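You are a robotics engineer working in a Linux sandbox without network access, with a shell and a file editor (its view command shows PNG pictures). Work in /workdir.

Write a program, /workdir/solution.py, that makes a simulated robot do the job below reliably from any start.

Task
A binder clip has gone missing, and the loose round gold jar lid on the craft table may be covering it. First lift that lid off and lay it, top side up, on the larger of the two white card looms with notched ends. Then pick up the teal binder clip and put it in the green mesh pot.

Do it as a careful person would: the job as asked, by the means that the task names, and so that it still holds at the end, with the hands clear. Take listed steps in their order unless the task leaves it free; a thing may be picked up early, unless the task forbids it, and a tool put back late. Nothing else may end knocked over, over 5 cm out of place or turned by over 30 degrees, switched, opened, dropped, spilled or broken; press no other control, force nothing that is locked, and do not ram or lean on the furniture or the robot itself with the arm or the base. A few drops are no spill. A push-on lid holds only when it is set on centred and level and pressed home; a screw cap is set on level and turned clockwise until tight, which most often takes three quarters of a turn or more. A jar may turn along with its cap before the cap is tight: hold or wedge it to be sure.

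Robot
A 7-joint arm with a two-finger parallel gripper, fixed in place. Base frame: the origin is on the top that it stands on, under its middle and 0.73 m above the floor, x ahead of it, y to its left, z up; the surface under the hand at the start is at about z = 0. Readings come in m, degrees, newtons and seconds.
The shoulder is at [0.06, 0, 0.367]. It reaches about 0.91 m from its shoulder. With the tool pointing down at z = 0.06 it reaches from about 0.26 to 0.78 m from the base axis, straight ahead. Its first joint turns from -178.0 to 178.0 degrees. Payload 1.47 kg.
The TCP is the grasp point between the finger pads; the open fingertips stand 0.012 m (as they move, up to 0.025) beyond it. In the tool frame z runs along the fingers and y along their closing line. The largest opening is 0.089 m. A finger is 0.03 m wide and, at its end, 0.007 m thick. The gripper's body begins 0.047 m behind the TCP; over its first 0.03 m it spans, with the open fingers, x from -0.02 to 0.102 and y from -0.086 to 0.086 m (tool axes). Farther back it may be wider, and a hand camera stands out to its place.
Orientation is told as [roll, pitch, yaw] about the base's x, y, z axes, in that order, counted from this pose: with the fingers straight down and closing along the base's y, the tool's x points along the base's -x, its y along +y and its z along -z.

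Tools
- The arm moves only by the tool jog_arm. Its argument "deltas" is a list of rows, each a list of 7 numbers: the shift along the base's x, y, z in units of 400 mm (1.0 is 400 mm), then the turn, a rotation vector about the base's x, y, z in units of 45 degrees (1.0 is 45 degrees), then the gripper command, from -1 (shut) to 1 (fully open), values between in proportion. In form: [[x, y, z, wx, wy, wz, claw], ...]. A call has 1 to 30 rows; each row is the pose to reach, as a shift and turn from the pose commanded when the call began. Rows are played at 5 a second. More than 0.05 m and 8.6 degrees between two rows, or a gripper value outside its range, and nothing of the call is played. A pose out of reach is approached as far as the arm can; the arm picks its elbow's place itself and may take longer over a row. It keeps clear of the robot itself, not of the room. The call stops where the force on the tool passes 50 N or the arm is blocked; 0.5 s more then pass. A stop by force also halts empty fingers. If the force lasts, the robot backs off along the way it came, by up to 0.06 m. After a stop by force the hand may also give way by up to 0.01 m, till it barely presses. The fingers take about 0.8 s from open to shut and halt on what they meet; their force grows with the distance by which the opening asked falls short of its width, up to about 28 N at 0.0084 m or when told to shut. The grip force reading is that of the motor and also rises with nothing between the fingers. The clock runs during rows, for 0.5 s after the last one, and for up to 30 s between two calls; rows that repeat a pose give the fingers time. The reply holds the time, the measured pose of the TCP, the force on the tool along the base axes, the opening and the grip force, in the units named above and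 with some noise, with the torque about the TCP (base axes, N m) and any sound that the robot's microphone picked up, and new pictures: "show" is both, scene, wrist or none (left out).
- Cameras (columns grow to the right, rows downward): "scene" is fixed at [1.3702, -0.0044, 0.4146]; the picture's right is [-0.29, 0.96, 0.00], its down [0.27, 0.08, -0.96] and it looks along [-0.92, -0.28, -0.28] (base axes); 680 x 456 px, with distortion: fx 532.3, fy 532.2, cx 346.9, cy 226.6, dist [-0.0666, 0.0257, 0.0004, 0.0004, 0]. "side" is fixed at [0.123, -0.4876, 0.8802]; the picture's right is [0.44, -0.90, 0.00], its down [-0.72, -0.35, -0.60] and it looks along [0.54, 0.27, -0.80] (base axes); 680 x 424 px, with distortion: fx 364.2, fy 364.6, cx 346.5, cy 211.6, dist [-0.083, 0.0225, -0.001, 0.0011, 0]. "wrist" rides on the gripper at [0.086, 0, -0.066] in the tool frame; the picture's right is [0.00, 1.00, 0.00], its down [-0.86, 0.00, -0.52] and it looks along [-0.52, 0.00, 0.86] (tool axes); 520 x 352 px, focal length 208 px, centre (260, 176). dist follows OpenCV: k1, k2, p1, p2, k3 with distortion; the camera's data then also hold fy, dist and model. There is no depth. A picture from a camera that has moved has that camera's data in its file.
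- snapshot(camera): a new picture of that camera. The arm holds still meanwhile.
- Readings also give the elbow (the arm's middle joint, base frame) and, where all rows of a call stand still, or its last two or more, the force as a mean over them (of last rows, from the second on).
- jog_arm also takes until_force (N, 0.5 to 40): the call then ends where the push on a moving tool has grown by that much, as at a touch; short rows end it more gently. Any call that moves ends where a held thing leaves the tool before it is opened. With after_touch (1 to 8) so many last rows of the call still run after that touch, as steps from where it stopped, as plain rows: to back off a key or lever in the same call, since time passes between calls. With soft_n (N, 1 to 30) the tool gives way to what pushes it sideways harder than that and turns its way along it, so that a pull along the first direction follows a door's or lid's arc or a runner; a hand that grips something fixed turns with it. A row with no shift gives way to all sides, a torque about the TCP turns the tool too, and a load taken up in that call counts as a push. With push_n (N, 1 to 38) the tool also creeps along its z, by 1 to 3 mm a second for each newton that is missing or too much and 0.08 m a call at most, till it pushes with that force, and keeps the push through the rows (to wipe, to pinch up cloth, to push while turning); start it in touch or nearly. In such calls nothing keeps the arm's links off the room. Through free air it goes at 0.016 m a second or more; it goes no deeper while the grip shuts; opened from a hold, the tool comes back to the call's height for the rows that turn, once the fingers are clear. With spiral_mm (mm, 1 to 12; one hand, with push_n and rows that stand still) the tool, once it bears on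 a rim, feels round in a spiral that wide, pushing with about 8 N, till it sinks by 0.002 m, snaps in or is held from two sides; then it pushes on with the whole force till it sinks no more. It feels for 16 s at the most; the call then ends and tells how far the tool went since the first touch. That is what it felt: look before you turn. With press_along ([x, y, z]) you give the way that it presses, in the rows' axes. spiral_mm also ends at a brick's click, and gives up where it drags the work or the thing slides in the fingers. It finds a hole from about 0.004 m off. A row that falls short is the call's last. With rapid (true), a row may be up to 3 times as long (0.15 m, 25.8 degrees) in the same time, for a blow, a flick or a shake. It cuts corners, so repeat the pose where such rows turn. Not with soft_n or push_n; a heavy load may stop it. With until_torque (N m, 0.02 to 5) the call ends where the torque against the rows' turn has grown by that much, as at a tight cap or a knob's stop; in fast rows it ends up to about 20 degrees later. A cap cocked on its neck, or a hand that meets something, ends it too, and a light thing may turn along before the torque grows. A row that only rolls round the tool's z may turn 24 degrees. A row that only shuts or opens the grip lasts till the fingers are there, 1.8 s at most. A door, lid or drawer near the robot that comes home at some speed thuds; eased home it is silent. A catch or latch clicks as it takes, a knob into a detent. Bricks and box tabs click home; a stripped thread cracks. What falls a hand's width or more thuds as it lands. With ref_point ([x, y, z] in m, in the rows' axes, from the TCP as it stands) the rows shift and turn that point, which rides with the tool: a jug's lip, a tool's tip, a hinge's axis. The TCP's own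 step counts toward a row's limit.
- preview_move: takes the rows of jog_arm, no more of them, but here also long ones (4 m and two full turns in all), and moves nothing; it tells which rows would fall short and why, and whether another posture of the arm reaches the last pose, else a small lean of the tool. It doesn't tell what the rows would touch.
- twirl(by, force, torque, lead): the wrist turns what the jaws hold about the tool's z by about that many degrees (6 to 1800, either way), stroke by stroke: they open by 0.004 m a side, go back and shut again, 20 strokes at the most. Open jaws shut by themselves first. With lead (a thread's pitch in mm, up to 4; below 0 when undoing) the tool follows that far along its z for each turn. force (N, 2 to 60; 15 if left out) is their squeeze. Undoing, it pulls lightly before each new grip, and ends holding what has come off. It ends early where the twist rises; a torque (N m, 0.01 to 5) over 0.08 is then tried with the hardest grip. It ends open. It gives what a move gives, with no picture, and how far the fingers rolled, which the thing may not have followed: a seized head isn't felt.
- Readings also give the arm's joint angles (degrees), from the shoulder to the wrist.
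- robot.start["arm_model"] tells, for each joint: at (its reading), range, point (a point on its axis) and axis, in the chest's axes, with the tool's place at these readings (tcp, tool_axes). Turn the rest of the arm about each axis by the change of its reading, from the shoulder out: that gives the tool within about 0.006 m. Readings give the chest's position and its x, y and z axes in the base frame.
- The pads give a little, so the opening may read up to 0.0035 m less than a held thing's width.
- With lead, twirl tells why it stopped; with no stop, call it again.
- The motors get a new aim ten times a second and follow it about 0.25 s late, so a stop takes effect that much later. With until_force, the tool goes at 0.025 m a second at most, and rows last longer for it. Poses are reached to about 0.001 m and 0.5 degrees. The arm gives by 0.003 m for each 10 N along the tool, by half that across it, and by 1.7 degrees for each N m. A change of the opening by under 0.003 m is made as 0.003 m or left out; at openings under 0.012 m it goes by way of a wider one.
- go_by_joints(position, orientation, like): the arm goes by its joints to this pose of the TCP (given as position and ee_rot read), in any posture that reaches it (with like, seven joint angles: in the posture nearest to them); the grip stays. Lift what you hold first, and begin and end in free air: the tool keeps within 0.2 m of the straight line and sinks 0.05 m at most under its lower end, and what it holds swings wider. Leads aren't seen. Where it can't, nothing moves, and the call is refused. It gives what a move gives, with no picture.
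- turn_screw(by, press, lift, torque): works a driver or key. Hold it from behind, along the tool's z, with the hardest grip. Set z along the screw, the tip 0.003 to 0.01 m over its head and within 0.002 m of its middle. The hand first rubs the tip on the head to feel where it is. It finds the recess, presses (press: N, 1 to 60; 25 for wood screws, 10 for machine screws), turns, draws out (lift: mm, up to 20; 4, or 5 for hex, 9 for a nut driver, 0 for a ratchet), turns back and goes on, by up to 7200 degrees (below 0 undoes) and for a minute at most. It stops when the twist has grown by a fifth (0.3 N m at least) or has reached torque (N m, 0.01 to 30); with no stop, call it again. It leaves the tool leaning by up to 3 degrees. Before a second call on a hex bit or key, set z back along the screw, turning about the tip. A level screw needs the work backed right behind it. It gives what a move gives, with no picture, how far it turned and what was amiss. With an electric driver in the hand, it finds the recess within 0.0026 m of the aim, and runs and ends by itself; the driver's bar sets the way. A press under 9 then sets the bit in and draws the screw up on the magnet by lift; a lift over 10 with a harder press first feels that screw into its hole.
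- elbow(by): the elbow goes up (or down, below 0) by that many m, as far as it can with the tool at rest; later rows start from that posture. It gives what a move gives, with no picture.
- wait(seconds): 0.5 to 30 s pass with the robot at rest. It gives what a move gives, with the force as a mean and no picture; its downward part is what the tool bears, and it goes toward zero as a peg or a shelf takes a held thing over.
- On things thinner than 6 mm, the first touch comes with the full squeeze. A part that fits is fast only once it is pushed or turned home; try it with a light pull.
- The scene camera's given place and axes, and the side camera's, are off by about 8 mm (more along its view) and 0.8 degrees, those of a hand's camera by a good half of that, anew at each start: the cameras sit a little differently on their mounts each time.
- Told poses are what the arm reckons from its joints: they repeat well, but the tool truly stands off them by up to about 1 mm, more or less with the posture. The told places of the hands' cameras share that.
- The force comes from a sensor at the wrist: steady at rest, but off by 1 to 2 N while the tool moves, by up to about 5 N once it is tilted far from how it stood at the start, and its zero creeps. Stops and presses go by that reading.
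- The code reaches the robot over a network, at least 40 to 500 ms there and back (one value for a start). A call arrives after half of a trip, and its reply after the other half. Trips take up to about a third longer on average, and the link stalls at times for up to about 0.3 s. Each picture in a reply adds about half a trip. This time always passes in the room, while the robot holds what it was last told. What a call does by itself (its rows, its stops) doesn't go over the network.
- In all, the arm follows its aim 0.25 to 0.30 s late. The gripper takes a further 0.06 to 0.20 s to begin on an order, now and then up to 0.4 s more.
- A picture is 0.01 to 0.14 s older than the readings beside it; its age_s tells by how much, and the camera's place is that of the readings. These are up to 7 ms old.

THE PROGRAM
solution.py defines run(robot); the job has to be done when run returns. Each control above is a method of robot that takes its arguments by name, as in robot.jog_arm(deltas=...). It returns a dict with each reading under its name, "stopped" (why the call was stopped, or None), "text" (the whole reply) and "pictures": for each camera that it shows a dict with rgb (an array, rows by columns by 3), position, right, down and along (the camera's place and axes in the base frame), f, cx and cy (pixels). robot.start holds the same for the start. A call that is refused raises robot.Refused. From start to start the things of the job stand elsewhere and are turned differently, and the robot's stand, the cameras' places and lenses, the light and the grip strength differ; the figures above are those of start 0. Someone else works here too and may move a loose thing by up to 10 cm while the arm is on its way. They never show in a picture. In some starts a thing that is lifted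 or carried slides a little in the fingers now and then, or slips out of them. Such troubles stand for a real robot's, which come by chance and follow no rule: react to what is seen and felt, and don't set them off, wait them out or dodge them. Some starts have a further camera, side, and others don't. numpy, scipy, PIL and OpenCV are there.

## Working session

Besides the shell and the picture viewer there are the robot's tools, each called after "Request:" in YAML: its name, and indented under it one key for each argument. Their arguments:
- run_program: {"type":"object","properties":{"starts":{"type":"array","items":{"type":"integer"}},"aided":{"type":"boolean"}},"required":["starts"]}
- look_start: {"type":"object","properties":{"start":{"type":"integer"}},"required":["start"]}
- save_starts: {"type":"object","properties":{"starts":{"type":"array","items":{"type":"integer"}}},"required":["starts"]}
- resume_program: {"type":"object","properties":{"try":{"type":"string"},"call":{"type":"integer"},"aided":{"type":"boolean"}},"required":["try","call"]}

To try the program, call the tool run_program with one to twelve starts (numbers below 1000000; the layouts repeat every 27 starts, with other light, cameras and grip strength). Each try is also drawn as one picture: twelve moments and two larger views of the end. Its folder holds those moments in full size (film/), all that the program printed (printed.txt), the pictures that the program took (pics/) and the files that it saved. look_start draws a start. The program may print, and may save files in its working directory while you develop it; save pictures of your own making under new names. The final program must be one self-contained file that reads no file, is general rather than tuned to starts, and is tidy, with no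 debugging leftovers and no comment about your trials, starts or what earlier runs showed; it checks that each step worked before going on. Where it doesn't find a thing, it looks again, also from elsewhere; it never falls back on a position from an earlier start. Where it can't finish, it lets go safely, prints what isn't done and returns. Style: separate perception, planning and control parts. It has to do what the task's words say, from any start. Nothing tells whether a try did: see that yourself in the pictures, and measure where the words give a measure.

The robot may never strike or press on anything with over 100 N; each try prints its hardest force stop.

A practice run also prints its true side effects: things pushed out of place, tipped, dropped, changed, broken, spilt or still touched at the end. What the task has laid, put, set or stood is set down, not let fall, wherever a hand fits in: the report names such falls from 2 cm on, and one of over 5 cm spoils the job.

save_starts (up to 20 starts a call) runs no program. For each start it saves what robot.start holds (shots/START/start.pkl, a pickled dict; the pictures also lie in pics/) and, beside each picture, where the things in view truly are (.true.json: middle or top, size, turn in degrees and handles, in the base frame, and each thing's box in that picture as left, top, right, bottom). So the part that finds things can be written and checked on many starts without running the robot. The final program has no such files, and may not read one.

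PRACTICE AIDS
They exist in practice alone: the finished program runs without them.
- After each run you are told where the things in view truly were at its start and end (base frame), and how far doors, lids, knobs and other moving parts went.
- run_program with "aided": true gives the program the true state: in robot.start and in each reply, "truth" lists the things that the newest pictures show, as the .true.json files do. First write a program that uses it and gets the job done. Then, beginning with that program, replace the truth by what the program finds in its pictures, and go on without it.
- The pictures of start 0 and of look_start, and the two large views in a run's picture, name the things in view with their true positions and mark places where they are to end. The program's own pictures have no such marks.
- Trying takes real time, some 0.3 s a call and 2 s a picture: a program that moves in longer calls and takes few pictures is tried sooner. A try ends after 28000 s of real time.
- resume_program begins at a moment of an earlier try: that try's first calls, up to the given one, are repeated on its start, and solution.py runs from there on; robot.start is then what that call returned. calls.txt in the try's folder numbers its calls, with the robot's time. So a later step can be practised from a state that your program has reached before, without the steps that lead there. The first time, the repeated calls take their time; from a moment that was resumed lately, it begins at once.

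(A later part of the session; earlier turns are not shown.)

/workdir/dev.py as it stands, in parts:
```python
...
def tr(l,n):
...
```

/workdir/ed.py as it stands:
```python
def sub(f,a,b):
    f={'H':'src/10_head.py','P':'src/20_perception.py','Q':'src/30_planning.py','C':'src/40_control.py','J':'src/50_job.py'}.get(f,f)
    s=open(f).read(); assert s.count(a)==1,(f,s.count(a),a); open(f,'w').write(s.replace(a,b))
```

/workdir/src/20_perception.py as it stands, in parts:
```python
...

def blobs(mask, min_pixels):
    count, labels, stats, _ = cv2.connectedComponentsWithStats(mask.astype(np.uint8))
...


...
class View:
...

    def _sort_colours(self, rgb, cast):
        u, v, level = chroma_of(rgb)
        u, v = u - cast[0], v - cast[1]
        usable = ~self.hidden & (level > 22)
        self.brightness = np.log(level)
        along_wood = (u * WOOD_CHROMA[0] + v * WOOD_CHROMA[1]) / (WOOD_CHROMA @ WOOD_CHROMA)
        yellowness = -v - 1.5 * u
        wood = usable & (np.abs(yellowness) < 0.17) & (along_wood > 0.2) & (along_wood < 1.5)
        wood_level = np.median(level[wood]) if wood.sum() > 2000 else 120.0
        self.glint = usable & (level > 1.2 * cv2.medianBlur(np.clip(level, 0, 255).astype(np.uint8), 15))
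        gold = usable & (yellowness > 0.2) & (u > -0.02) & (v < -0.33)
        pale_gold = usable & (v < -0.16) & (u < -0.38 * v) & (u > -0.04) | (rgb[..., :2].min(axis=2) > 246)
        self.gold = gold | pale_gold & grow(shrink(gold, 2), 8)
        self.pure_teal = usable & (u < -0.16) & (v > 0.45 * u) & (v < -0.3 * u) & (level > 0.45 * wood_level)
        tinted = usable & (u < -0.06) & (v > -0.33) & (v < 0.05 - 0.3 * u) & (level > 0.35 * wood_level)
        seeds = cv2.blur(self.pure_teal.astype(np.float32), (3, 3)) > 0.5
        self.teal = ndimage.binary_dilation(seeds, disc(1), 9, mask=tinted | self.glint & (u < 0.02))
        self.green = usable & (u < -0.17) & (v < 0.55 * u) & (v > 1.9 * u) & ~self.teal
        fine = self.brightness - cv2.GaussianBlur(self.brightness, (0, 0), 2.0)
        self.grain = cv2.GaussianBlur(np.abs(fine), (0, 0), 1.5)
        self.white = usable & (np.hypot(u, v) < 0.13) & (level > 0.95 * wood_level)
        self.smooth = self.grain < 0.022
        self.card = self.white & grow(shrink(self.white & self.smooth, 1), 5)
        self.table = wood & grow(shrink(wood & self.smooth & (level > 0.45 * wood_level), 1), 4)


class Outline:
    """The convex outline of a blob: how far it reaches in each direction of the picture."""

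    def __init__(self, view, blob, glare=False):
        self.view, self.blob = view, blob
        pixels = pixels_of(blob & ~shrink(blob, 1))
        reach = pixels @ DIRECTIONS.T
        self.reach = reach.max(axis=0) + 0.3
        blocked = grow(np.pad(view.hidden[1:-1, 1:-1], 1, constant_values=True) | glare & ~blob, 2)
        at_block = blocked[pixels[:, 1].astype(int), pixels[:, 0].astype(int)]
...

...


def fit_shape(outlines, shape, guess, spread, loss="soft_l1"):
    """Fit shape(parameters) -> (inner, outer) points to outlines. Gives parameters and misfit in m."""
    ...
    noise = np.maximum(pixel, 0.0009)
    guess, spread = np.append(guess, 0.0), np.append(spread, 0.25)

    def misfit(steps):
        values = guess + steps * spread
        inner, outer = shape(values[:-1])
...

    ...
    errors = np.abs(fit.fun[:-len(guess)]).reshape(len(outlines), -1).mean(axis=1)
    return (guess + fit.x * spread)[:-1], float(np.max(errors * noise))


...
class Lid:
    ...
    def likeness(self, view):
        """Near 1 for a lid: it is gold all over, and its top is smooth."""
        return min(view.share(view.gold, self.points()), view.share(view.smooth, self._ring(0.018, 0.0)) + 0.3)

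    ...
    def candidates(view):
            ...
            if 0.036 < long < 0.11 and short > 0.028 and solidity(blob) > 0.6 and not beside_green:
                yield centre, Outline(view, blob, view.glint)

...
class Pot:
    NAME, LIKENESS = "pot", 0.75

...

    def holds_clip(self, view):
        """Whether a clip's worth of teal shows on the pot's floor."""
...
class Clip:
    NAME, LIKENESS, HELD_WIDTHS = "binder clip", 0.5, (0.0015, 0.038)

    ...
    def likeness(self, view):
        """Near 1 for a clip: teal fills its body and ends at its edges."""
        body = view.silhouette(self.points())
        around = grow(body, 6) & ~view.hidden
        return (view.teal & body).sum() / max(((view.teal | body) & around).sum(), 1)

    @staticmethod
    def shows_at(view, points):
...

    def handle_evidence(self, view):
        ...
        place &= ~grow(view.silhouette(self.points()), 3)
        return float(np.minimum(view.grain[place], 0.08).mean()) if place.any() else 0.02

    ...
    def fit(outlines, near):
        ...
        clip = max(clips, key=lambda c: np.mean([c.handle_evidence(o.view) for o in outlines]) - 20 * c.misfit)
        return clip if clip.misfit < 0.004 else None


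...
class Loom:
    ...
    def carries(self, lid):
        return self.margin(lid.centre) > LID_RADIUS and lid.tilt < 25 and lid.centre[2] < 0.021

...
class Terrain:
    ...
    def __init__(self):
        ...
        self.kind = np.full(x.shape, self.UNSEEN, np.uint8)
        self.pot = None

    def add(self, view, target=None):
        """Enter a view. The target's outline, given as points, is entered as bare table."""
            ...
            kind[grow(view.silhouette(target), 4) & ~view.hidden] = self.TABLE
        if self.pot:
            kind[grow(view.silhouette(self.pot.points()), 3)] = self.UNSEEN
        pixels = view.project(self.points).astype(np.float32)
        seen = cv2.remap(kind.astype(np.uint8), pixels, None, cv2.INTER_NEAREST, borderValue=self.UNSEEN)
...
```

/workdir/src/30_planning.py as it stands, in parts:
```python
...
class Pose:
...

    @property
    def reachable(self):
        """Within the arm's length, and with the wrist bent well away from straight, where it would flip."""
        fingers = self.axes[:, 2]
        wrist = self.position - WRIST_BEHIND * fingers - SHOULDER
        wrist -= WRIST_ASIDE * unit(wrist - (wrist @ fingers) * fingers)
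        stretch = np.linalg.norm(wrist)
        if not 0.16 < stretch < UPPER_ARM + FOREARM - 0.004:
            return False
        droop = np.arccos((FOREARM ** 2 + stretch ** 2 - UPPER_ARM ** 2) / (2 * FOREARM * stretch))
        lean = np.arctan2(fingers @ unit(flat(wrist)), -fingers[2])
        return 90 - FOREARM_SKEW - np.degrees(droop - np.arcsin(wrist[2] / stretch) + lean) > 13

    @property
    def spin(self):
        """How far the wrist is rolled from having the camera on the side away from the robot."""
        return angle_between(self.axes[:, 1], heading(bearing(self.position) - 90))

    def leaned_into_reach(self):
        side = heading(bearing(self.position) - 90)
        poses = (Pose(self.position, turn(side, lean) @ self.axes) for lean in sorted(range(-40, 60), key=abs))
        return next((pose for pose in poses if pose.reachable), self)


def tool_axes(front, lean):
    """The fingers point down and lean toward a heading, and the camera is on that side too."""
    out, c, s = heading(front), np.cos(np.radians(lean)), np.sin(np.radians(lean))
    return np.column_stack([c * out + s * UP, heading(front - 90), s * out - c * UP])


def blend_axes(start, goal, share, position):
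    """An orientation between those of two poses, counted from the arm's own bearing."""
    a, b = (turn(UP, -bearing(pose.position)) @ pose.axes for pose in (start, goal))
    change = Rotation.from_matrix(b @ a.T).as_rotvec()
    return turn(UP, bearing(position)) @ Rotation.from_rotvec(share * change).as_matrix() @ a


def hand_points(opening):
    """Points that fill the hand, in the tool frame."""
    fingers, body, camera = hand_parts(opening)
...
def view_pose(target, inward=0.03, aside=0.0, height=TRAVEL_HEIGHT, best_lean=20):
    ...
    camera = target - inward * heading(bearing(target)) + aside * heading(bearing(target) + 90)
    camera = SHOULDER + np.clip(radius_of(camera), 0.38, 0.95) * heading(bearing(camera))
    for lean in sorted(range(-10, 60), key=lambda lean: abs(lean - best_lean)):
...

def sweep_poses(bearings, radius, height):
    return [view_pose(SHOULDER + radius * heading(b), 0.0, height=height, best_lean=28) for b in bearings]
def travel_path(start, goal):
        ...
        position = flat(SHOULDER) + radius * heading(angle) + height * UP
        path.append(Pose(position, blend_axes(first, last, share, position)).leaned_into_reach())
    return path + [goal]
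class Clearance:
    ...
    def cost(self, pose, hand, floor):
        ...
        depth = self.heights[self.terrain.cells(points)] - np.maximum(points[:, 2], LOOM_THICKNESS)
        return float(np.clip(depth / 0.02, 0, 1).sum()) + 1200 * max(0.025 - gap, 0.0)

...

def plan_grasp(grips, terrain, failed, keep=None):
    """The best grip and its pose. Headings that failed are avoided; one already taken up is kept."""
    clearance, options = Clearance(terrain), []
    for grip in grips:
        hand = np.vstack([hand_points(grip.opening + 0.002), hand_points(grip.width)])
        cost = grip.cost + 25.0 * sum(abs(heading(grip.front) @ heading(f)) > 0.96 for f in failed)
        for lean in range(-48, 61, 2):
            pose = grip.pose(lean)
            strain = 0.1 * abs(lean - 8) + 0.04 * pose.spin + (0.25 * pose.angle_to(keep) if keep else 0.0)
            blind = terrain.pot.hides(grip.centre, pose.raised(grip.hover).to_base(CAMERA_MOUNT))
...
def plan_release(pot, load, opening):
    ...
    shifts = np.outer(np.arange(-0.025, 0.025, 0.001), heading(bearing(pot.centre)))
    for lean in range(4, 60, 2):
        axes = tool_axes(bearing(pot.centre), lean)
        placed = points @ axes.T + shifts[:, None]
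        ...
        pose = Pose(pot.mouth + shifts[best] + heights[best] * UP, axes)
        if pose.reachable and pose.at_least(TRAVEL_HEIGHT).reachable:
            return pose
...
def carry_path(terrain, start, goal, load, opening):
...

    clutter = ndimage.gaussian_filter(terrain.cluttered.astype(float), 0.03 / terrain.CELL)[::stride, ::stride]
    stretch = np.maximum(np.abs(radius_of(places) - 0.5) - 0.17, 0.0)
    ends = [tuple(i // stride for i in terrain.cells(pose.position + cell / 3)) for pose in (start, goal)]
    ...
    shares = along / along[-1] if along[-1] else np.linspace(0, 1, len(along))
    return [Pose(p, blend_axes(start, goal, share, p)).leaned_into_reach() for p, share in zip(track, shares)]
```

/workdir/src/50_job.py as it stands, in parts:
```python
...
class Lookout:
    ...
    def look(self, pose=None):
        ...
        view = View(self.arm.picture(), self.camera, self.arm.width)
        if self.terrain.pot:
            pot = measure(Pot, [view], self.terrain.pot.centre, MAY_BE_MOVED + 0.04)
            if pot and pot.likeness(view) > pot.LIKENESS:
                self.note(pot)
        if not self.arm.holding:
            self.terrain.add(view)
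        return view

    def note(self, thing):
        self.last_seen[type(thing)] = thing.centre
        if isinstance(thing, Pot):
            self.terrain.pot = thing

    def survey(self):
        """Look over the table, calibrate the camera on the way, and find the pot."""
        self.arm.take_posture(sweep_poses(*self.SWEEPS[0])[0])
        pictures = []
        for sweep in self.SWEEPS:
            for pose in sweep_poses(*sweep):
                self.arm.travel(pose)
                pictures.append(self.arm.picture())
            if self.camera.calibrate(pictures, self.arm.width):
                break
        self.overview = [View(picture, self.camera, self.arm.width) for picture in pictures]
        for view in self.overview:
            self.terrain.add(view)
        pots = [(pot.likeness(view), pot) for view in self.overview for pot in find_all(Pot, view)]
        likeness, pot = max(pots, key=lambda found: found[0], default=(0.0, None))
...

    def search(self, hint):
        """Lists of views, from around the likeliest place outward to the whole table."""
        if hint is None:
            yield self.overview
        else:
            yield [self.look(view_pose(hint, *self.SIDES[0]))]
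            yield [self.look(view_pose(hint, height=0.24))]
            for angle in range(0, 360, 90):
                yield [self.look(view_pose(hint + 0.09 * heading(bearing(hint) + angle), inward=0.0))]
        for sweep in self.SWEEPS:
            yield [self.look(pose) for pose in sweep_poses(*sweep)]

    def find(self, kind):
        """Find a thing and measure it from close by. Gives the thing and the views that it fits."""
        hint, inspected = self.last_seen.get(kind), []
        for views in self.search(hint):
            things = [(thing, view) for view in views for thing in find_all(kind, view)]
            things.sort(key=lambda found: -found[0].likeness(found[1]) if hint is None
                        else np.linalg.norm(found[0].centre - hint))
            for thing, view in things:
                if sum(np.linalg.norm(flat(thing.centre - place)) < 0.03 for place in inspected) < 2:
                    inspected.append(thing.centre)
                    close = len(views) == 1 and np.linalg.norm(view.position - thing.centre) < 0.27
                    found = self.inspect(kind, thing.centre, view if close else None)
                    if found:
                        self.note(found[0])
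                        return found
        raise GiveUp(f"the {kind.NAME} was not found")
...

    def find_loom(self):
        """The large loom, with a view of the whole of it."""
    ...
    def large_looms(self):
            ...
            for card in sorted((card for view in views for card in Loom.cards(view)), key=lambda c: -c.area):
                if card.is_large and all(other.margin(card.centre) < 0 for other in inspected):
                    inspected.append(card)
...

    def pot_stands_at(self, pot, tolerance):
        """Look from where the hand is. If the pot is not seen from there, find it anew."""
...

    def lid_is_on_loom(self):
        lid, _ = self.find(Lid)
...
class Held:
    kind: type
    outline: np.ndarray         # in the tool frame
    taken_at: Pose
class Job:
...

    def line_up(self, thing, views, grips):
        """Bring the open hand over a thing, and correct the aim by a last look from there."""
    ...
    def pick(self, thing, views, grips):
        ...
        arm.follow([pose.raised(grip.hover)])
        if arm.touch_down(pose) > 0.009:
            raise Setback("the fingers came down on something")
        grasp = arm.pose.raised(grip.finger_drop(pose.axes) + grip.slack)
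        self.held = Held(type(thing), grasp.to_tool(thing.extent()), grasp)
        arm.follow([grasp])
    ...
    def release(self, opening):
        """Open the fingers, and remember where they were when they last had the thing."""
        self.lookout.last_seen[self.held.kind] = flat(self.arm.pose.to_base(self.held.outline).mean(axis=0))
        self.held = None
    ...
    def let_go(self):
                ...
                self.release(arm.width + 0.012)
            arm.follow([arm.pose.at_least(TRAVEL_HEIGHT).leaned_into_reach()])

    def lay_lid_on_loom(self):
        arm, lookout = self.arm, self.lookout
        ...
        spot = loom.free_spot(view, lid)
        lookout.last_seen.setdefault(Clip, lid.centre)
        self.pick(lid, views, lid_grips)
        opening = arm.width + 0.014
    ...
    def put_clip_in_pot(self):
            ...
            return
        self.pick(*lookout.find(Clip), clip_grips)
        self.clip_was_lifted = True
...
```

View /workdir/v/a.png

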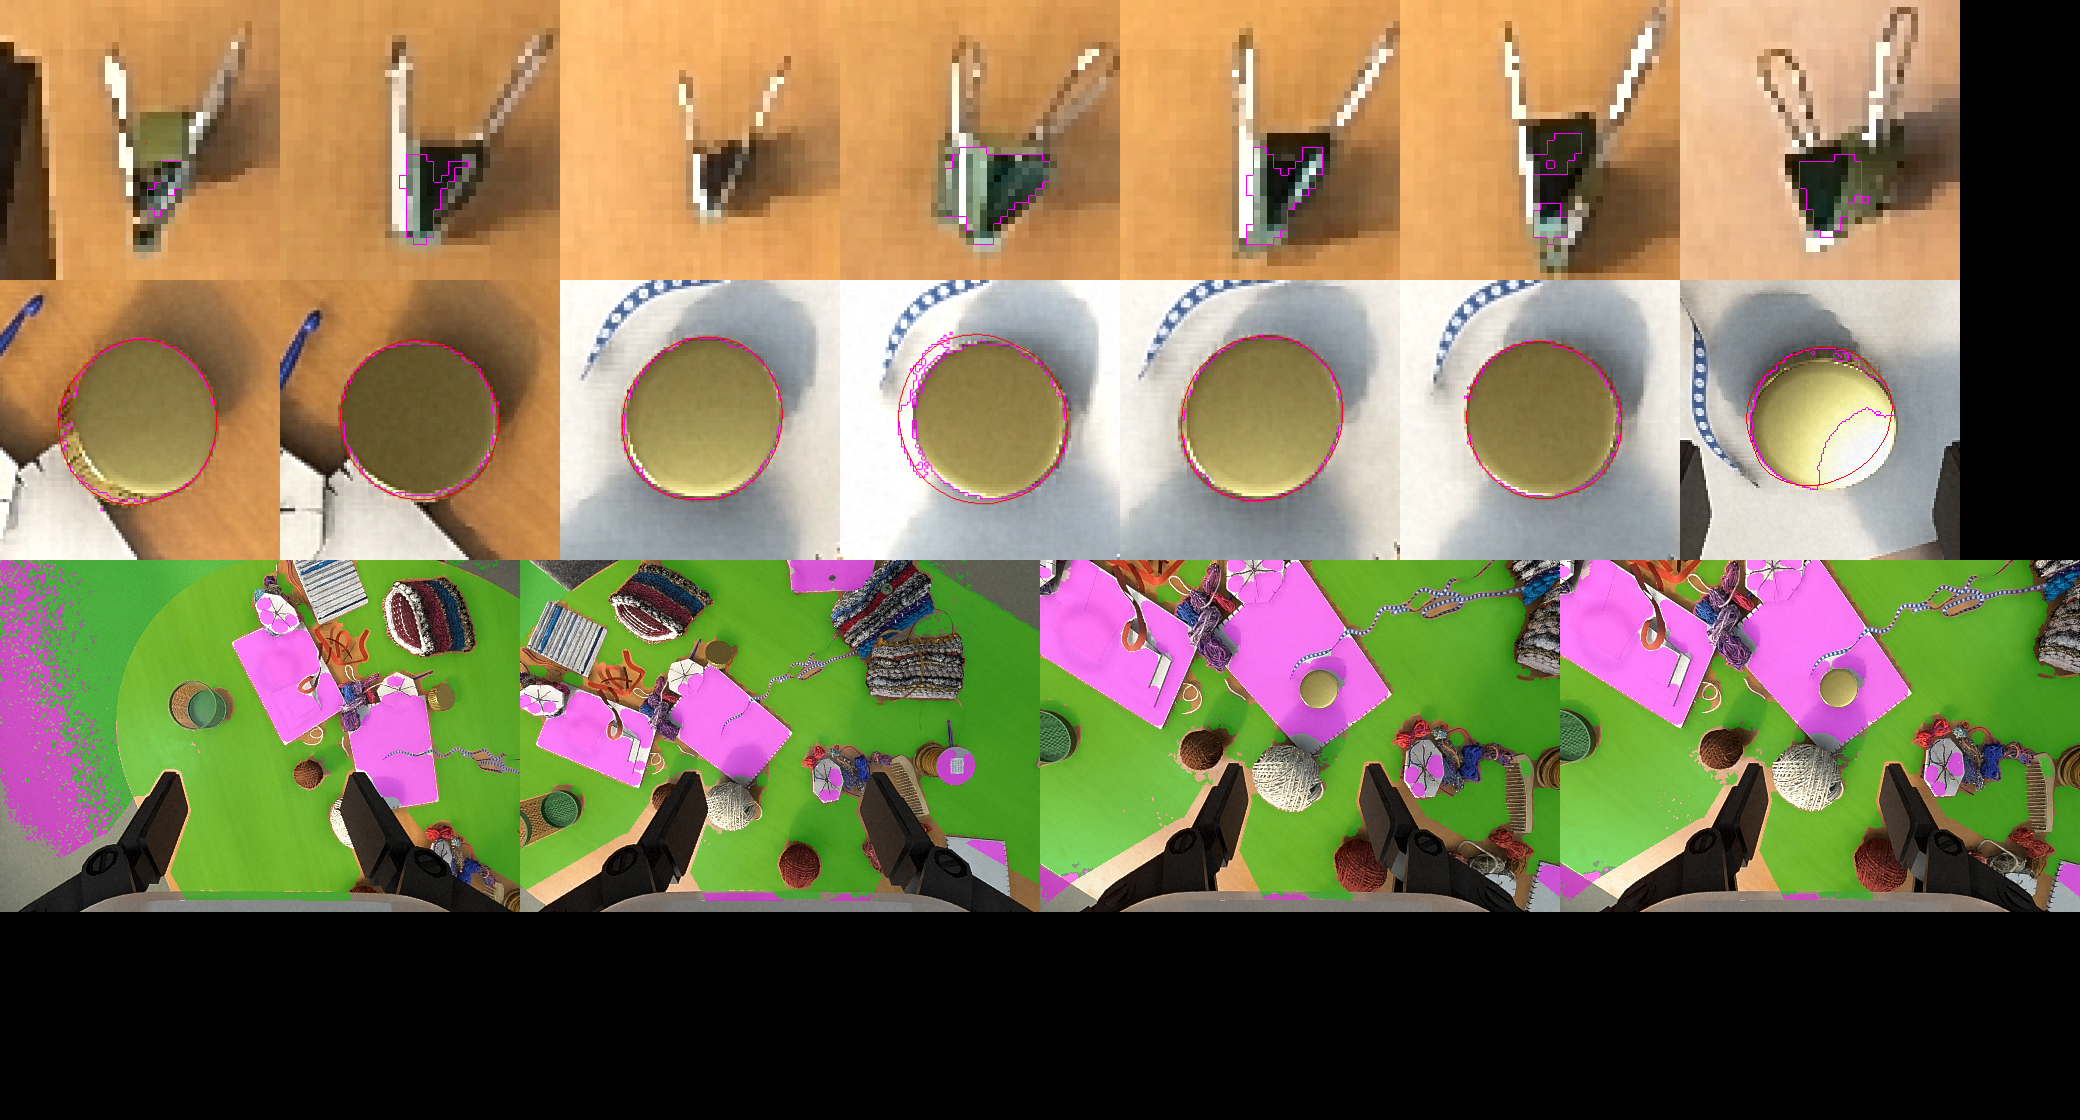

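```bash
cd /workdir && python - <<'E'
from ed import sub
s=open('src/20_perception.py').read()
a=s.index('    def _sort_colours'); b=s.index('class Outline:')
s=s[:a]+'''    def _sort_colours(self, rgb, cast):
        u, v, level = chroma_of(rgb)
        u, v = u - cast[0], v - cast[1]
        usable = ~self.hidden & (level > 22)
        self.brightness = np.log(level)
        fine = self.brightness - cv2.GaussianBlur(self.brightness, (0, 0), 2.0)
        self.smooth = cv2.GaussianBlur(np.abs(fine), (0, 0), 1.5) < 0.022
        self.detail = np.minimum(np.abs(fine), 0.08)
        self.dazzled = usable & (rgb[..., :2].min(axis=2) > 246)
        self.glint = usable & (level > 1.2 * cv2.medianBlur(np.clip(level, 0, 255).astype(np.uint8), 15))

        warmth = (u * WOOD_CHROMA[0] + v * WOOD_CHROMA[1]) / (WOOD_CHROMA @ WOOD_CHROMA)
        yellowness = -v - 1.5 * u
        wood = usable & (np.abs(yellowness) < 0.17) & (warmth > 0.2) & (warmth < 1.5)
        light = level / (np.median(level[wood]) if wood.sum() > 2000 else 120.0)
        self.table = wood & grow(shrink(wood & self.smooth & (light > 0.45), 1), 4)
        self.surely_table = self.table & (warmth > 0.7)
        self.white = usable & (np.hypot(u, v) < 0.13) & (light > 0.95)
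        self.card = self.white & grow(shrink(self.white & self.smooth, 1), 5)

        gold = usable & (yellowness > 0.2) & (u > -0.02) & (v < -0.33)
        gold |= usable & (v < -0.16) & (u < -0.38 * v) & (u > -0.04) & grow(shrink(gold, 2), 8)
        overexposed = self.dazzled.sum() > 3000
        self.gold = gold if overexposed else gold | spread(shrink(gold, 2), gold | self.dazzled, 30)

        self.pure_teal = usable & (u < -0.16) & (u > -1.0) & (v > 0.45 * u) & (v < -0.3 * u) & (light > 0.45)
        tinted = usable & (u < -0.06) & (v > -0.33) & (v < 0.05 - 0.3 * u) & (light > 0.35)
        seeds = cv2.blur(self.pure_teal.astype(np.float32), (3, 3)) > 0.5
        self.teal = spread(seeds, tinted | self.glint & (u < 0.02), 9)
        self.green = usable & (u < -0.17) & (v < 0.55 * u) & (v > 1.9 * u) & ~self.teal
        self.dull_teal = ~self.hidden & (u < 0.05) & (v < 0.05 - 0.3 * u) & (u + v < -0.12) & (light < 0.8)
        self.dark = ~self.hidden & (light < 0.3)


'''+s[b:]
open('src/20_perception.py','w').write(s)
sub('P','''def blobs(mask, min_pixels):''','''def spread(seeds, allowed, steps):
    return ndimage.binary_dilation(seeds, disc(1), steps, mask=allowed)


def blobs(mask, min_pixels):''')
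sub('P','''def fit_shape(outlines, shape, guess, spread, loss''','''def fit_shape(outlines, shape, guess, leeway, loss''')
sub('P','guess, spread = np.append(guess, 0.0), np.append(spread, 0.25)','guess, leeway = np.append(guess, 0.0), np.append(leeway, 0.25)')
sub('P','guess + steps * spread','guess + steps * leeway')
sub('P','fit.x * spread','fit.x * leeway')
sub('P','''        return min(view.share(view.gold, self.points()), view.share(view.smooth, self._ring(0.018, 0.0)) + 0.3)''','''        return min(view.share(view.gold, self.points()), view.share(view.smooth, self._ring(0.018, 0.0)) + 0.3)''')
sub('P','Outline(view, blob, view.glint)','Outline(view, blob, view.glint | view.dazzled)')
sub('P','NAME, LIKENESS = "pot", 0.75','NAME, LIKENESS = "pot", 0.6')
sub('P','''    def holds_clip(self, view):''','''    def stands_in(self, view):
        return view.share(view.green | view.teal, ring(flat(self.centre), POT_RADIUS)) > 0.7

    def holds_clip(self, view):''')
sub('P','"binder clip", 0.5, (0.0015','"binder clip", 0.65, (0.0015')
sub('P','''        """Near 1 for a clip: teal fills its body and ends at its edges."""
        body = view.silhouette(self.points())
        around = grow(body, 6) & ~view.hidden
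        return (view.teal & body).sum() / max(((view.teal | body) & around).sum(), 1)

    @staticmethod
    def shows_at(view, points):
        return (view.pure_teal & grow(view.silhouette(points), 12)).sum() > 40
''','''        """Near 1 for a clip: teal fills its body and ends at its edges, and it is even across its width."""
        body = view.silhouette(self.points())
        around = grow(body, 6) & ~view.hidden
        overlap = (view.teal & body).sum() / max(((view.teal | body) & around).sum(), 1)
        across, back = np.meshgrid(np.arange(-0.009, 0.0095, 0.001), np.arange(-0.004, 0.0045, 0.002))
        top = self.centre + across[..., None] * heading(self.yaw + 90) + back[..., None] * heading(self.yaw)
        roughness = np.median(np.abs(np.diff(view.sample(view.brightness, top), axis=1)))
        return overlap - 10 * max(roughness - 0.01, 0.0)

    @staticmethod
    def shows_at(view, points):
        return ((view.teal | view.dull_teal) & grow(view.silhouette(points), 12)).sum() > 40
''')
sub('P','''float(np.minimum(view.grain[place], 0.08).mean()) if''','''float(view.detail[place].mean()) if''')
sub('P','''        return clip if clip.misfit < 0.004 else None
''','''        return clip if clip.misfit < 0.002 and -0.012 < clip.centre[2] < 0.08 else None


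@dataclass
class TumbledClip:
    """The clip on its end or askew, when it shows as little more than a dark greenish speck."""
    NAME, LIKENESS, HELD_WIDTHS = Clip.NAME, 0.7, Clip.HELD_WIDTHS

    centre: np.ndarray
    misfit: float = 0.0

    def points(self, radius=CLIP_WIDTH / 2):
        return np.vstack([ring(flat(self.centre) + z * UP, radius, count=12) for z in (0.0, CLIP_WIDTH)])

    def extent(self):
        return self.points(CLIP_DEPTH / 2 + CLIP_HANDLE)

    def likeness(self, view):
        """Near 1 for a speck that stands on its own."""
        body = view.silhouette(self.points())
        around = grow(body, 5) & ~body & ~view.hidden
        return (around & (view.table | view.white | view.green)).sum() / max(around.sum(), 1)

    @staticmethod
    def candidates(view):
        tinted = view.teal | view.dull_teal
        for joined in blobs(grow(tinted | view.dark, 1), 60):
            blob = joined & (tinted | view.dark)
            centre, long, short, _ = top_outline(view, blob, CLIP_WIDTH / 2)
            if 0.007 < long < 0.036 and short > 0.004 and (blob & tinted).sum() > 0.1 * blob.sum():
                yield centre, Outline(view, blob)

    @staticmethod
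    def fit(outlines, near):
        places = np.array([top_outline(o.view, o.blob, near[2])[0] for o in outlines])
        clip = TumbledClip(places.mean(axis=0), np.linalg.norm(places - places.mean(axis=0), axis=1).max())
        return clip if clip.misfit < 0.008 else None
''')
sub('P','lid.tilt < 25 and lid.centre[2] < 0.021','lid.tilt < 30 and lid.centre[2] < 0.025')
sub('P','''        self.pot = None

''','''        self.wood = np.zeros(x.shape, bool)
        self.once_clear = np.zeros(x.shape, bool)
        self.pot = None

''')
sub('P','''        if self.pot:
            kind[grow(view.silhouette(self.pot.points()), 3)] = self.UNSEEN
        pixels''','''        behind_pot = grow(view.silhouette(self.pot.points()), 3) if self.pot else False
        self.wood |= view.sample(view.surely_table, self.points) > 0.5
        self.once_clear |= view.sample(np.isin(kind, (self.TABLE, self.CARD)) | behind_pot, self.points) > 0.5
        kind[behind_pot] = self.UNSEEN
        pixels''')
sub('P','''    @property
    def cluttered(self):''','''    @property
    def top(self):
        """The cells that lie within the table's edge."""
        parts = blobs(grow(shrink(self.wood, 2), 8), 1000)
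        return shrink(hull_mask(self.wood.shape, pixels_of(max(parts, key=np.sum))), 4) if parts else ~self.wood

    def is_on_table(self, points):
        return bool(self.top[self.cells(np.asarray(points))].all())

    def was_clear(self, place):
        return self.once_clear[self.cells(ring(place, 0.006))].mean() > 0.7

    @property
    def cluttered(self):''')

s=open('src/30_planning.py').read()
a=s.index('    @property\n    def reachable'); b=s.index('def tool_axes')
s=s[:a]+'''    @property
    def _wrist(self):
        """From the shoulder to the wrist joint."""
        fingers = self.axes[:, 2]
        wrist = self.position - WRIST_BEHIND * fingers - SHOULDER
        return wrist - WRIST_ASIDE * unit(wrist - (wrist @ fingers) * fingers)

    @property
    def reachable(self):
        return 0.16 < np.linalg.norm(self._wrist) < UPPER_ARM + FOREARM - 0.004

    @property
    def easy(self):
        """Reachable with the wrist bent well away from straight, where it may flip."""
        if not self.reachable:
            return False
        wrist, fingers = self._wrist, self.axes[:, 2]
        stretch = np.linalg.norm(wrist)
        droop = np.arccos((FOREARM ** 2 + stretch ** 2 - UPPER_ARM ** 2) / (2 * FOREARM * stretch))
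        lean = np.arctan2(fingers @ unit(flat(wrist)), -fingers[2])
        return 90 - FOREARM_SKEW - np.degrees(droop - np.arcsin(wrist[2] / stretch) + lean) > 13

    @property
    def spin(self):
        """How far the wrist is rolled from having the camera on the side away from the robot."""
        return angle_between(self.axes[:, 1], heading(bearing(self.position) - 90))

    def _leaned(self):
        side = heading(bearing(self.position) - 90)
        return (Pose(self.position, turn(side, lean) @ self.axes) for lean in sorted(range(-60, 60), key=abs))

    def leaned_into_reach(self):
        return next((pose for pose in self._leaned() if pose.reachable), self)

    def eased(self):
        return next((pose for pose in self._leaned() if pose.easy), self)


'''+s[b:]
a=s.index('    camera = SHOULDER + np.clip'); b=s.index('def sweep_poses')
s=s[:a]+'''    places = (flat(SHOULDER) + radius * heading(bearing(camera)) + height * UP
              for radius in np.arange(max(radius_of(camera), 0.38), 0.0, -0.02))
    leans = [tool_axes(bearing(camera), lean) for lean in sorted(range(-10, 37), key=lambda a: abs(a - best_lean))]
    poses = (Pose(place - flat(axes @ CAMERA_MOUNT), axes) for place in places for axes in leans)
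    return next(pose for pose in poses if pose.easy)


'''+s[b:]
open('src/30_planning.py','w').write(s)
sub('Q','blend_axes(first, last, share, position)).leaned_into_reach())','blend_axes(first, last, share, position)).eased())')
sub('Q',' + 1200 * max(0.025 - gap, 0.0)',' + 1200 * max(0.025 - gap, 0.0) + 16 * (not pose.easy)')
sub('Q','''def plan_grasp(''','''def tumbled_clip_grips(clip):
    """From any side, with room for the handles wherever they point."""
    for front in range(0, 360, 15):
        yield Grip(flat(clip.centre), front, CLIP_WIDTH, CLIP_DEPTH + 2 * CLIP_HANDLE + 0.012,
                   bite=0.006, slack=0.001, hover=0.045, cost=0.0)


GRIPS = {Lid: lid_grips, Clip: clip_grips, TumbledClip: tumbled_clip_grips}


def plan_grasp(''')
sub('Q','''def plan_grasp(grips, terrain, failed, keep=None):
    """The best grip and its pose. Headings that failed are avoided; one already taken up is kept."""
    clearance, options = Clearance(terrain), []
    for grip in grips:''','''def plan_grasp(thing, terrain, failed):
    """The best grip on a thing, and its pose. Headings that have failed are avoided."""
    clearance, options = Clearance(terrain), []
    for grip in GRIPS[type(thing)](thing):''')
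sub('Q','25.0 * sum(abs(heading(grip.front) @ heading(f)) > 0.96 for f in failed)','15.0 * sum(heading(grip.front) @ heading(front) > 0.9 for front in failed)')
sub('Q',' + (0.25 * pose.angle_to(keep) if keep else 0.0)','')
sub('Q','''    for lean in range(4, 60, 2):
        axes = tool_axes(bearing(pot''','''    for lean in sorted(range(-10, 60, 2), key=lambda a: abs(a - 4)):
        axes = tool_axes(bearing(pot''')
sub('Q','if pose.reachable and pose.at_least(TRAVEL_HEIGHT).reachable:','if pose.easy and pose.at_least(TRAVEL_HEIGHT).easy:')
sub('Q','''    clutter = ndimage.gaussian_filter(terrain.cluttered.astype(float), 0.03 / terrain.CELL)[::stride, ::stride]''','''    risky = terrain.cluttered + 3.0 * ~terrain.top
    clutter = ndimage.gaussian_filter(risky, 0.03 / terrain.CELL)[::stride, ::stride]''')
sub('Q','np.abs(radius_of(places) - 0.5) - 0.17','np.abs(radius_of(places) - 0.55) - 0.13')
sub('Q','''    return [Pose(p, blend_axes(start, goal, share, p)).leaned_into_reach() for p, share in zip(track, shares)]''','''    between = [Pose(p, blend_axes(start, goal, share, p)).eased() for p, share in zip(track[1:-1], shares[1:-1])]
    return [Pose(track[0], start.axes).leaned_into_reach(), *between, Pose(track[-1], goal.axes).leaned_into_reach()]''')

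sub('J','''        if self.terrain.pot:
            pot = measure(Pot, [view], self.terrain.pot.centre, MAY_BE_MOVED + 0.04)
            if pot and pot.likeness(view) > pot.LIKENESS:
                self.note(pot)
        if not self.arm.holding:
            self.terrain.add(view)
        return view

    def note(self, thing):
        self.last_seen[type(thing)] = thing.centre
''','''        if self.terrain.pot:
            self.sight_pot(view)
        if not self.arm.holding:
            self.terrain.add(view)
        return view

    def sight_pot(self, view):
        """Renew the pot's place if a view shows it well."""
        pot = measure(Pot, [view], self.terrain.pot.centre, MAY_BE_MOVED + 0.04)
        in_sight = pot is not None and pot.likeness(view) > Pot.LIKENESS
        if in_sight:
            self.note(pot)
        return in_sight

    def note(self, thing):
        self.last_seen[thing.NAME] = thing.centre
''')
sub('J','''        for view in self.overview:
            self.terrain.add(view)
        pots = [(pot.likeness(view), pot) for view in self.overview for pot in find_all(Pot, view)]
        likeness, pot = max(pots, key=lambda found: found[0], default=(0.0, None))
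        self.note(pot if likeness > 0.3 else self.find(Pot)[0])
''','''        pots = [(pot.likeness(view), pot) for view in self.overview for pot in find_all(Pot, view)]
        likeness, pot = max(pots, key=lambda found: found[0], default=(0.0, None))
        if likeness > 0.3:
            self.note(pot)
        for view in self.overview:
            self.terrain.add(view)
        if self.terrain.pot is None:
            self.find(Pot)
''')
s=open('src/50_job.py').read()
a=s.index('        for sweep in self.SWEEPS:\n            yield'); b=s.index('    def find_loom')
s=s[:a]+'''        for sweep in self.SWEEPS:
            yield [self.look(pose) for pose in sweep_poses(*sweep) if self.terrain.is_on_table(pose.position)]

    def find(self, *kinds):
        """Find a thing and measure it from close by. Gives the thing and the views that it fits."""
        hint, inspected = self.last_seen.get(kinds[0].NAME), {kind: [] for kind in kinds}
        for views in self.search(hint):
            for thing, view in (found for kind in kinds for found in self.candidates(kind, views, hint)):
                places = inspected[type(thing)]
                if sum(np.linalg.norm(flat(thing.centre - place)) < 0.03 for place in places) < 2:
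                    places.append(thing.centre)
                    close = len(views) == 1 and np.linalg.norm(view.position - thing.centre) < 0.27
                    found = self.inspect(type(thing), thing.centre, view if close else None)
                    if found:
                        self.note(found[0])
                        return found
        raise GiveUp(f"the {kinds[0].NAME} was not found")

    def candidates(self, kind, views, hint):
        """What may be a thing of this kind, each with its view, the likeliest first."""
        found = [(thing, view) for view in views for thing in find_all(kind, view) if self.is_plausible(thing)]
        return sorted(found, key=lambda f: -f[0].likeness(f[1]) if hint is None else np.linalg.norm(f[0].centre - hint))

    def is_plausible(self, thing):
        """Things are on the table, and a mere speck can be the clip only where there was none before."""
        is_new = not isinstance(thing, TumbledClip) or self.terrain.was_clear(thing.centre)
        return is_new and self.terrain.is_on_table(thing.centre)

    def inspect(self, kind, place, view):
        """Look at a place from several sides, until two close views agree. One does for the pot."""
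        views, sightings = [], 0
        for side in self.SIDES:
            if views or view is None:
                view = self.look(view_pose(place, *side))
            seen = [t.centre for t in find_all(kind, view)
                    if np.linalg.norm(flat(t.centre - place)) < 0.13 and self.is_plausible(t)]
            sightings += bool(seen)
            if views and not sightings:
                break
            place = min(seen, key=lambda centre: np.linalg.norm(centre - place), default=place)
            pairs = [[other, view] for other in views if np.linalg.norm(other.position - view.position) > 0.04]
            for group in [[view]] if kind is Pot else pairs:
                thing = measure(kind, group, place, 0.03)
                if thing and max(map(thing.likeness, group)) > kind.LIKENESS and self.is_plausible(thing):
                    return thing, group
            views.append(view)
        return None

'''+s[b:]
a=s.index('    def pot_stands_at'); b=s.index('    def lid_is_on_loom')
s=s[:a]+'''    def confirms(self, pot):
        """Whether a look from here confirms the pot's place. If the pot is not in sight, it is found anew."""
        if self.sight_pot(self.look()):
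            return np.linalg.norm(self.terrain.pot.centre - pot.centre) < 0.004
        self.find(Pot)
        return False

'''+s[b:]
a=s.index('    def line_up'); b=s.index('        if arm.touch_down(pose) > 0.009')
s=s[:a]+'''    def line_up(self, thing, views):
        """Bring the open hand over a thing. Gives the grip and the pose to take it in."""
        arm = self.arm
        self.terrain.add(views[-1], target=thing.extent())
        failed = [front for place, front in self.failed if np.linalg.norm(place - thing.centre) < 0.015]
        grip, pose = plan_grasp(thing, self.terrain, failed)
        if grip is None:
            raise Setback(f"the {thing.NAME} lies where the hand cannot get at it")
        self.failed.append((thing.centre, grip.front))
        arm.untwist()
        arm.travel(pose.at_least(TRAVEL_HEIGHT).leaned_into_reach())
        arm.set_opening(grip.opening)
        if arm.feel(pose.raised(grip.hover)):
            raise Setback("the hand met something on its way down")
        return grip, pose

    def correction(self, thing, views):
        """By how much a last look, from between the fingers, corrects a thing's place."""
        view = self.lookout.look()
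        seen = measure(type(thing), [*views, view], thing.centre, 0.015)
        if seen and seen.likeness(view) > thing.LIKENESS - 0.2:
            return flat(seen.centre - thing.centre)
        if self.terrain.pot.hides(thing.centre, view.position) or view.share(view.dazzled, thing.points()) > 0.3:
            return np.zeros(3)
        raise Setback(f"the {thing.NAME} is not seen between the fingers")

    def pick(self, thing, views):
        """Grasp a thing and lift it a little."""
        arm = self.arm
        grip, pose = self.line_up(thing, views)
        shift = self.correction(thing, views)
        pose = Pose(pose.position + shift, pose.axes)
        arm.follow([pose.raised(grip.hover)])
'''+s[b:]
open('src/50_job.py','w').write(s)
sub('J','Held(type(thing), grasp.to_tool(thing.extent()), grasp)','Held(thing.NAME, grasp.to_tool(thing.extent() + shift), grasp)')
sub('J','    kind: type\n','    name: str\n')
sub('J','last_seen[self.held.kind]','last_seen[self.held.name]')
sub('J','setdefault(Clip, ','setdefault(Clip.NAME, ')
sub('J','self.pick(lid, views, lid_grips)','self.pick(lid, views)')
sub('J','self.pick(*lookout.find(Clip), clip_grips)','self.pick(*lookout.find(Clip, TumbledClip))')
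sub('J','if not self.lookout.pot_stands_at(pot, 0.004):','if not self.lookout.confirms(pot):')
sub('J','self.lookout.pot_stands_at(pot, 0.012):','pot.stands_in(self.lookout.look()):')
sub('J','''                if card.is_large and all(other.margin(card.centre) < 0 for other in inspected):''','''                is_new = all(other.margin(card.centre) < 0 for other in inspected)
                if is_new and card.is_large and self.terrain.is_on_table(card.ends()):''')
sub('J','''            arm.follow([arm.pose.at_least(TRAVEL_HEIGHT).leaned_into_reach()])
''','''            arm.follow([arm.pose.at_least(TRAVEL_HEIGHT).leaned_into_reach()])
            arm.untwist()
''')
sub('J','''        above = goal.at_least(TRAVEL_HEIGHT)
        self.carry(above)
''','''        self.carry(goal.at_least(TRAVEL_HEIGHT))
''')
E
cat > t19.py <<'E'
from cache import *
import sys
S=mod(); np.set_printoptions(precision=2,suppress=True,linewidth=200)
R=[];held=[];st=[];ims=[]
for rn,L in logs(sys.argv[1]):
    cam=cam_for(S,L); seen=set(); T=S.Terrain(); tum=[]
    for i,l in enumerate(L):
        if l.get('call')!='snapshot': continue
        key=tuple(np.round(l['pic']['position']/0.02))+(l['state']['grasp_force']>5,)
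        if key in seen: continue
        seen.add(key); v=vw(S,cam,l); t=tr(l,'binder clip'); p=tr(l,'hook pot')
        if p: T.pot=S.Pot(np.array(p['centre']))
        if l['state']['grasp_force']>5:
            if t and l['state']['width']>0.003 and l['tag'].endswith('put_clip_in_pot/look'): held.append(int(((v.teal|v.dull_teal)&S.grow(v.silhouette(np.array([t['centre']]*3)),22)).sum()))
            if p and 0.07<l['state']['position'][2]<0.11 and 'lower' in l['tag']: st.append(round(v.share(v.green|v.teal,S.ring(S.flat(p['centre']),0.04)),2))
            continue
        T.add(v)
        if i==8: ims.append(np.dstack([T.wood*255,T.top*150,T.once_clear*255]).astype(np.uint8)[::-1,::-1])
        if l['pic']['position'][2]>0.35: continue
        for th in S.find_all(S.Clip,v):
            if np.linalg.norm(th.centre-v.position)>0.28: continue
            real=bool(t and np.linalg.norm((th.centre-t['centre'])[:2])<0.03); R.append((real,th.likeness(v)))
            if not real and R[-1][1]>0.55 or real and R[-1][1]<0.6: print('  clip',real,rn,i,th.centre,round(R[-1][1],2))
        for th in S.find_all(S.TumbledClip,v):
            real=bool(t and np.linalg.norm((th.centre-t['centre'])[:2])<0.03)
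            if real and t['tilt']>60 and t['tilt']<120: print('  on end',rn,i,(th.centre-t['centre'])*1000,round(th.likeness(v),2),T.was_clear(th.centre))
            if not real and T.was_clear(th.centre) and T.is_on_table(th.centre): tum.append((i,tuple(th.centre[:2].round(2).tolist()),round(float(th.likeness(v)),2)))
    print(rn,'false specks',len(tum),[x for x in tum if x[2]>0.55])
R=np.array(R,float)
for k in (1,0): print(k,(R[:,0]==k).sum(),np.percentile(R[R[:,0]==k,1],[0,5,25,50,95,100]))
print('held',held); print('stands',st); sheet(ims[:10],5)
E
python t19.py 'runs/01[123]_*'
```

```text
011_start1 false specks 5 [(76, (0.83, -0.27), 0.88), (79, (0.84, -0.27), 0.71), (108, (0.85, -0.28), 0.83), (108, (0.84, -0.27), 0.82)]
011_start3 false specks 0 []
  clip True 011_start4 90 [0.57 0.04 0.  ] 0.56
  clip True 011_start4 109 [0.57 0.04 0.  ] 0.15
011_start4 false specks 8 []
  clip True 011_start5 78 [ 0.65 -0.04  0.01] 0.37
011_start5 false specks 0 []
011_start6 false specks 1 []
011_start7 false specks 8 [(15, (0.47, -0.07), 0.73), (17, (0.5, -0.06), 0.95), (38, (0.49, -0.05), 0.7), (38, (0.48, -0.04), 0.65), (38, (0.49, -0.0), 1.0), (85, (0.46, -0.05), 0.69), (85, (0.45, -0.04), 0.77)]
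012_start10 false specks 11 [(73, (0.84, -0.16), 0.6), (73, (0.85, -0.09), 0.92), (77, (0.84, -0.16), 0.7), (77, (0.83, -0.15), 0.64), (79, (0.88, -0.27), 0.69), (79, (0.82, -0.09), 0.94), (81, (0.88, -0.27), 0.73)]
012_start11 false specks 0 []
012_start12 false specks 2 [(16, (0.55, -0.09), 0.83), (40, (0.54, -0.09), 0.85)]
012_start4 false specks 13 [(75, (0.59, 0.0), 1.0), (88, (0.7, -0.02), 0.83), (93, (0.72, -0.05), 0.78), (93, (0.72, -0.03), 0.67), (93, (0.71, -0.02), 0.95), (266, (0.73, 0.08), 0.81), (268, (0.83, -0.27), 0.73), (268, (0.65, -0.05), 0.89), (268, (0.6, -0.04), 0.82)]
  clip True 012_start8 67 [ 0.82 -0.06  0.01] 0.55
012_start8 false specks 0 []
  on end 012_start9 108 [-5.52 -2.52 -0.5 ] 0.87 True
  on end 012_start9 125 [-6.92 -4.02 -0.5 ] 0.95 True
  on end 012_start9 129 [-4.79 -1.96 -0.5 ] 0.75 True
  on end 012_start9 131 [-7.33 -3.77 -0.5 ] 0.92 True
  on end 012_start9 133 [-5.8  -4.75 -0.5 ] 0.96 True
  on end 012_start9 135 [-6.82 -1.47 -0.5 ] 0.94 True
  on end 012_start9 137 [-6.43 -3.14 -0.5 ] 0.68 True
  clip False 012_start9 150 [ 0.85 -0.28  0.01] 0.59
012_start9 false specks 3 [(125, (0.69, -0.14), 0.61), (137, (0.71, -0.13), 0.57)]
  clip False 013_start13 24 [ 0.85 -0.28  0.01] 0.58
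013_start13 false specks 1 [(22, (0.93, -0.31), 1.0)]
013_start14 false specks 3 [(22, (0.19, -0.93), 1.0), (22, (0.18, -0.93), 1.0), (28, (0.71, 0.09), 0.62)]
013_start15 false specks 2 [(26, (0.84, -0.27), 0.74), (28, (0.85, -0.27), 0.79)]
  clip False 013_start9 24 [ 0.85 -0.28  0.01] 0.58
013_start9 false specks 2 [(18, (0.18, -0.93), 0.77), (24, (0.66, -0.14), 0.95)]
1 55 [0.15 0.56 0.73 0.85 0.91 0.92]
0 12 [0.06 0.22 0.4  0.49 0.59 0.59]
held [820, 707, 713, 699, 843, 846, 725, 942, 822, 736, 671, 819, 176, 743, 854, 822, 793, 783, 0]
stands [np.float64(0.92), np.float64(0.81), np.float64(0.93), np.float64(0.91), np.float64(0.88), np.float64(0.92)]
```

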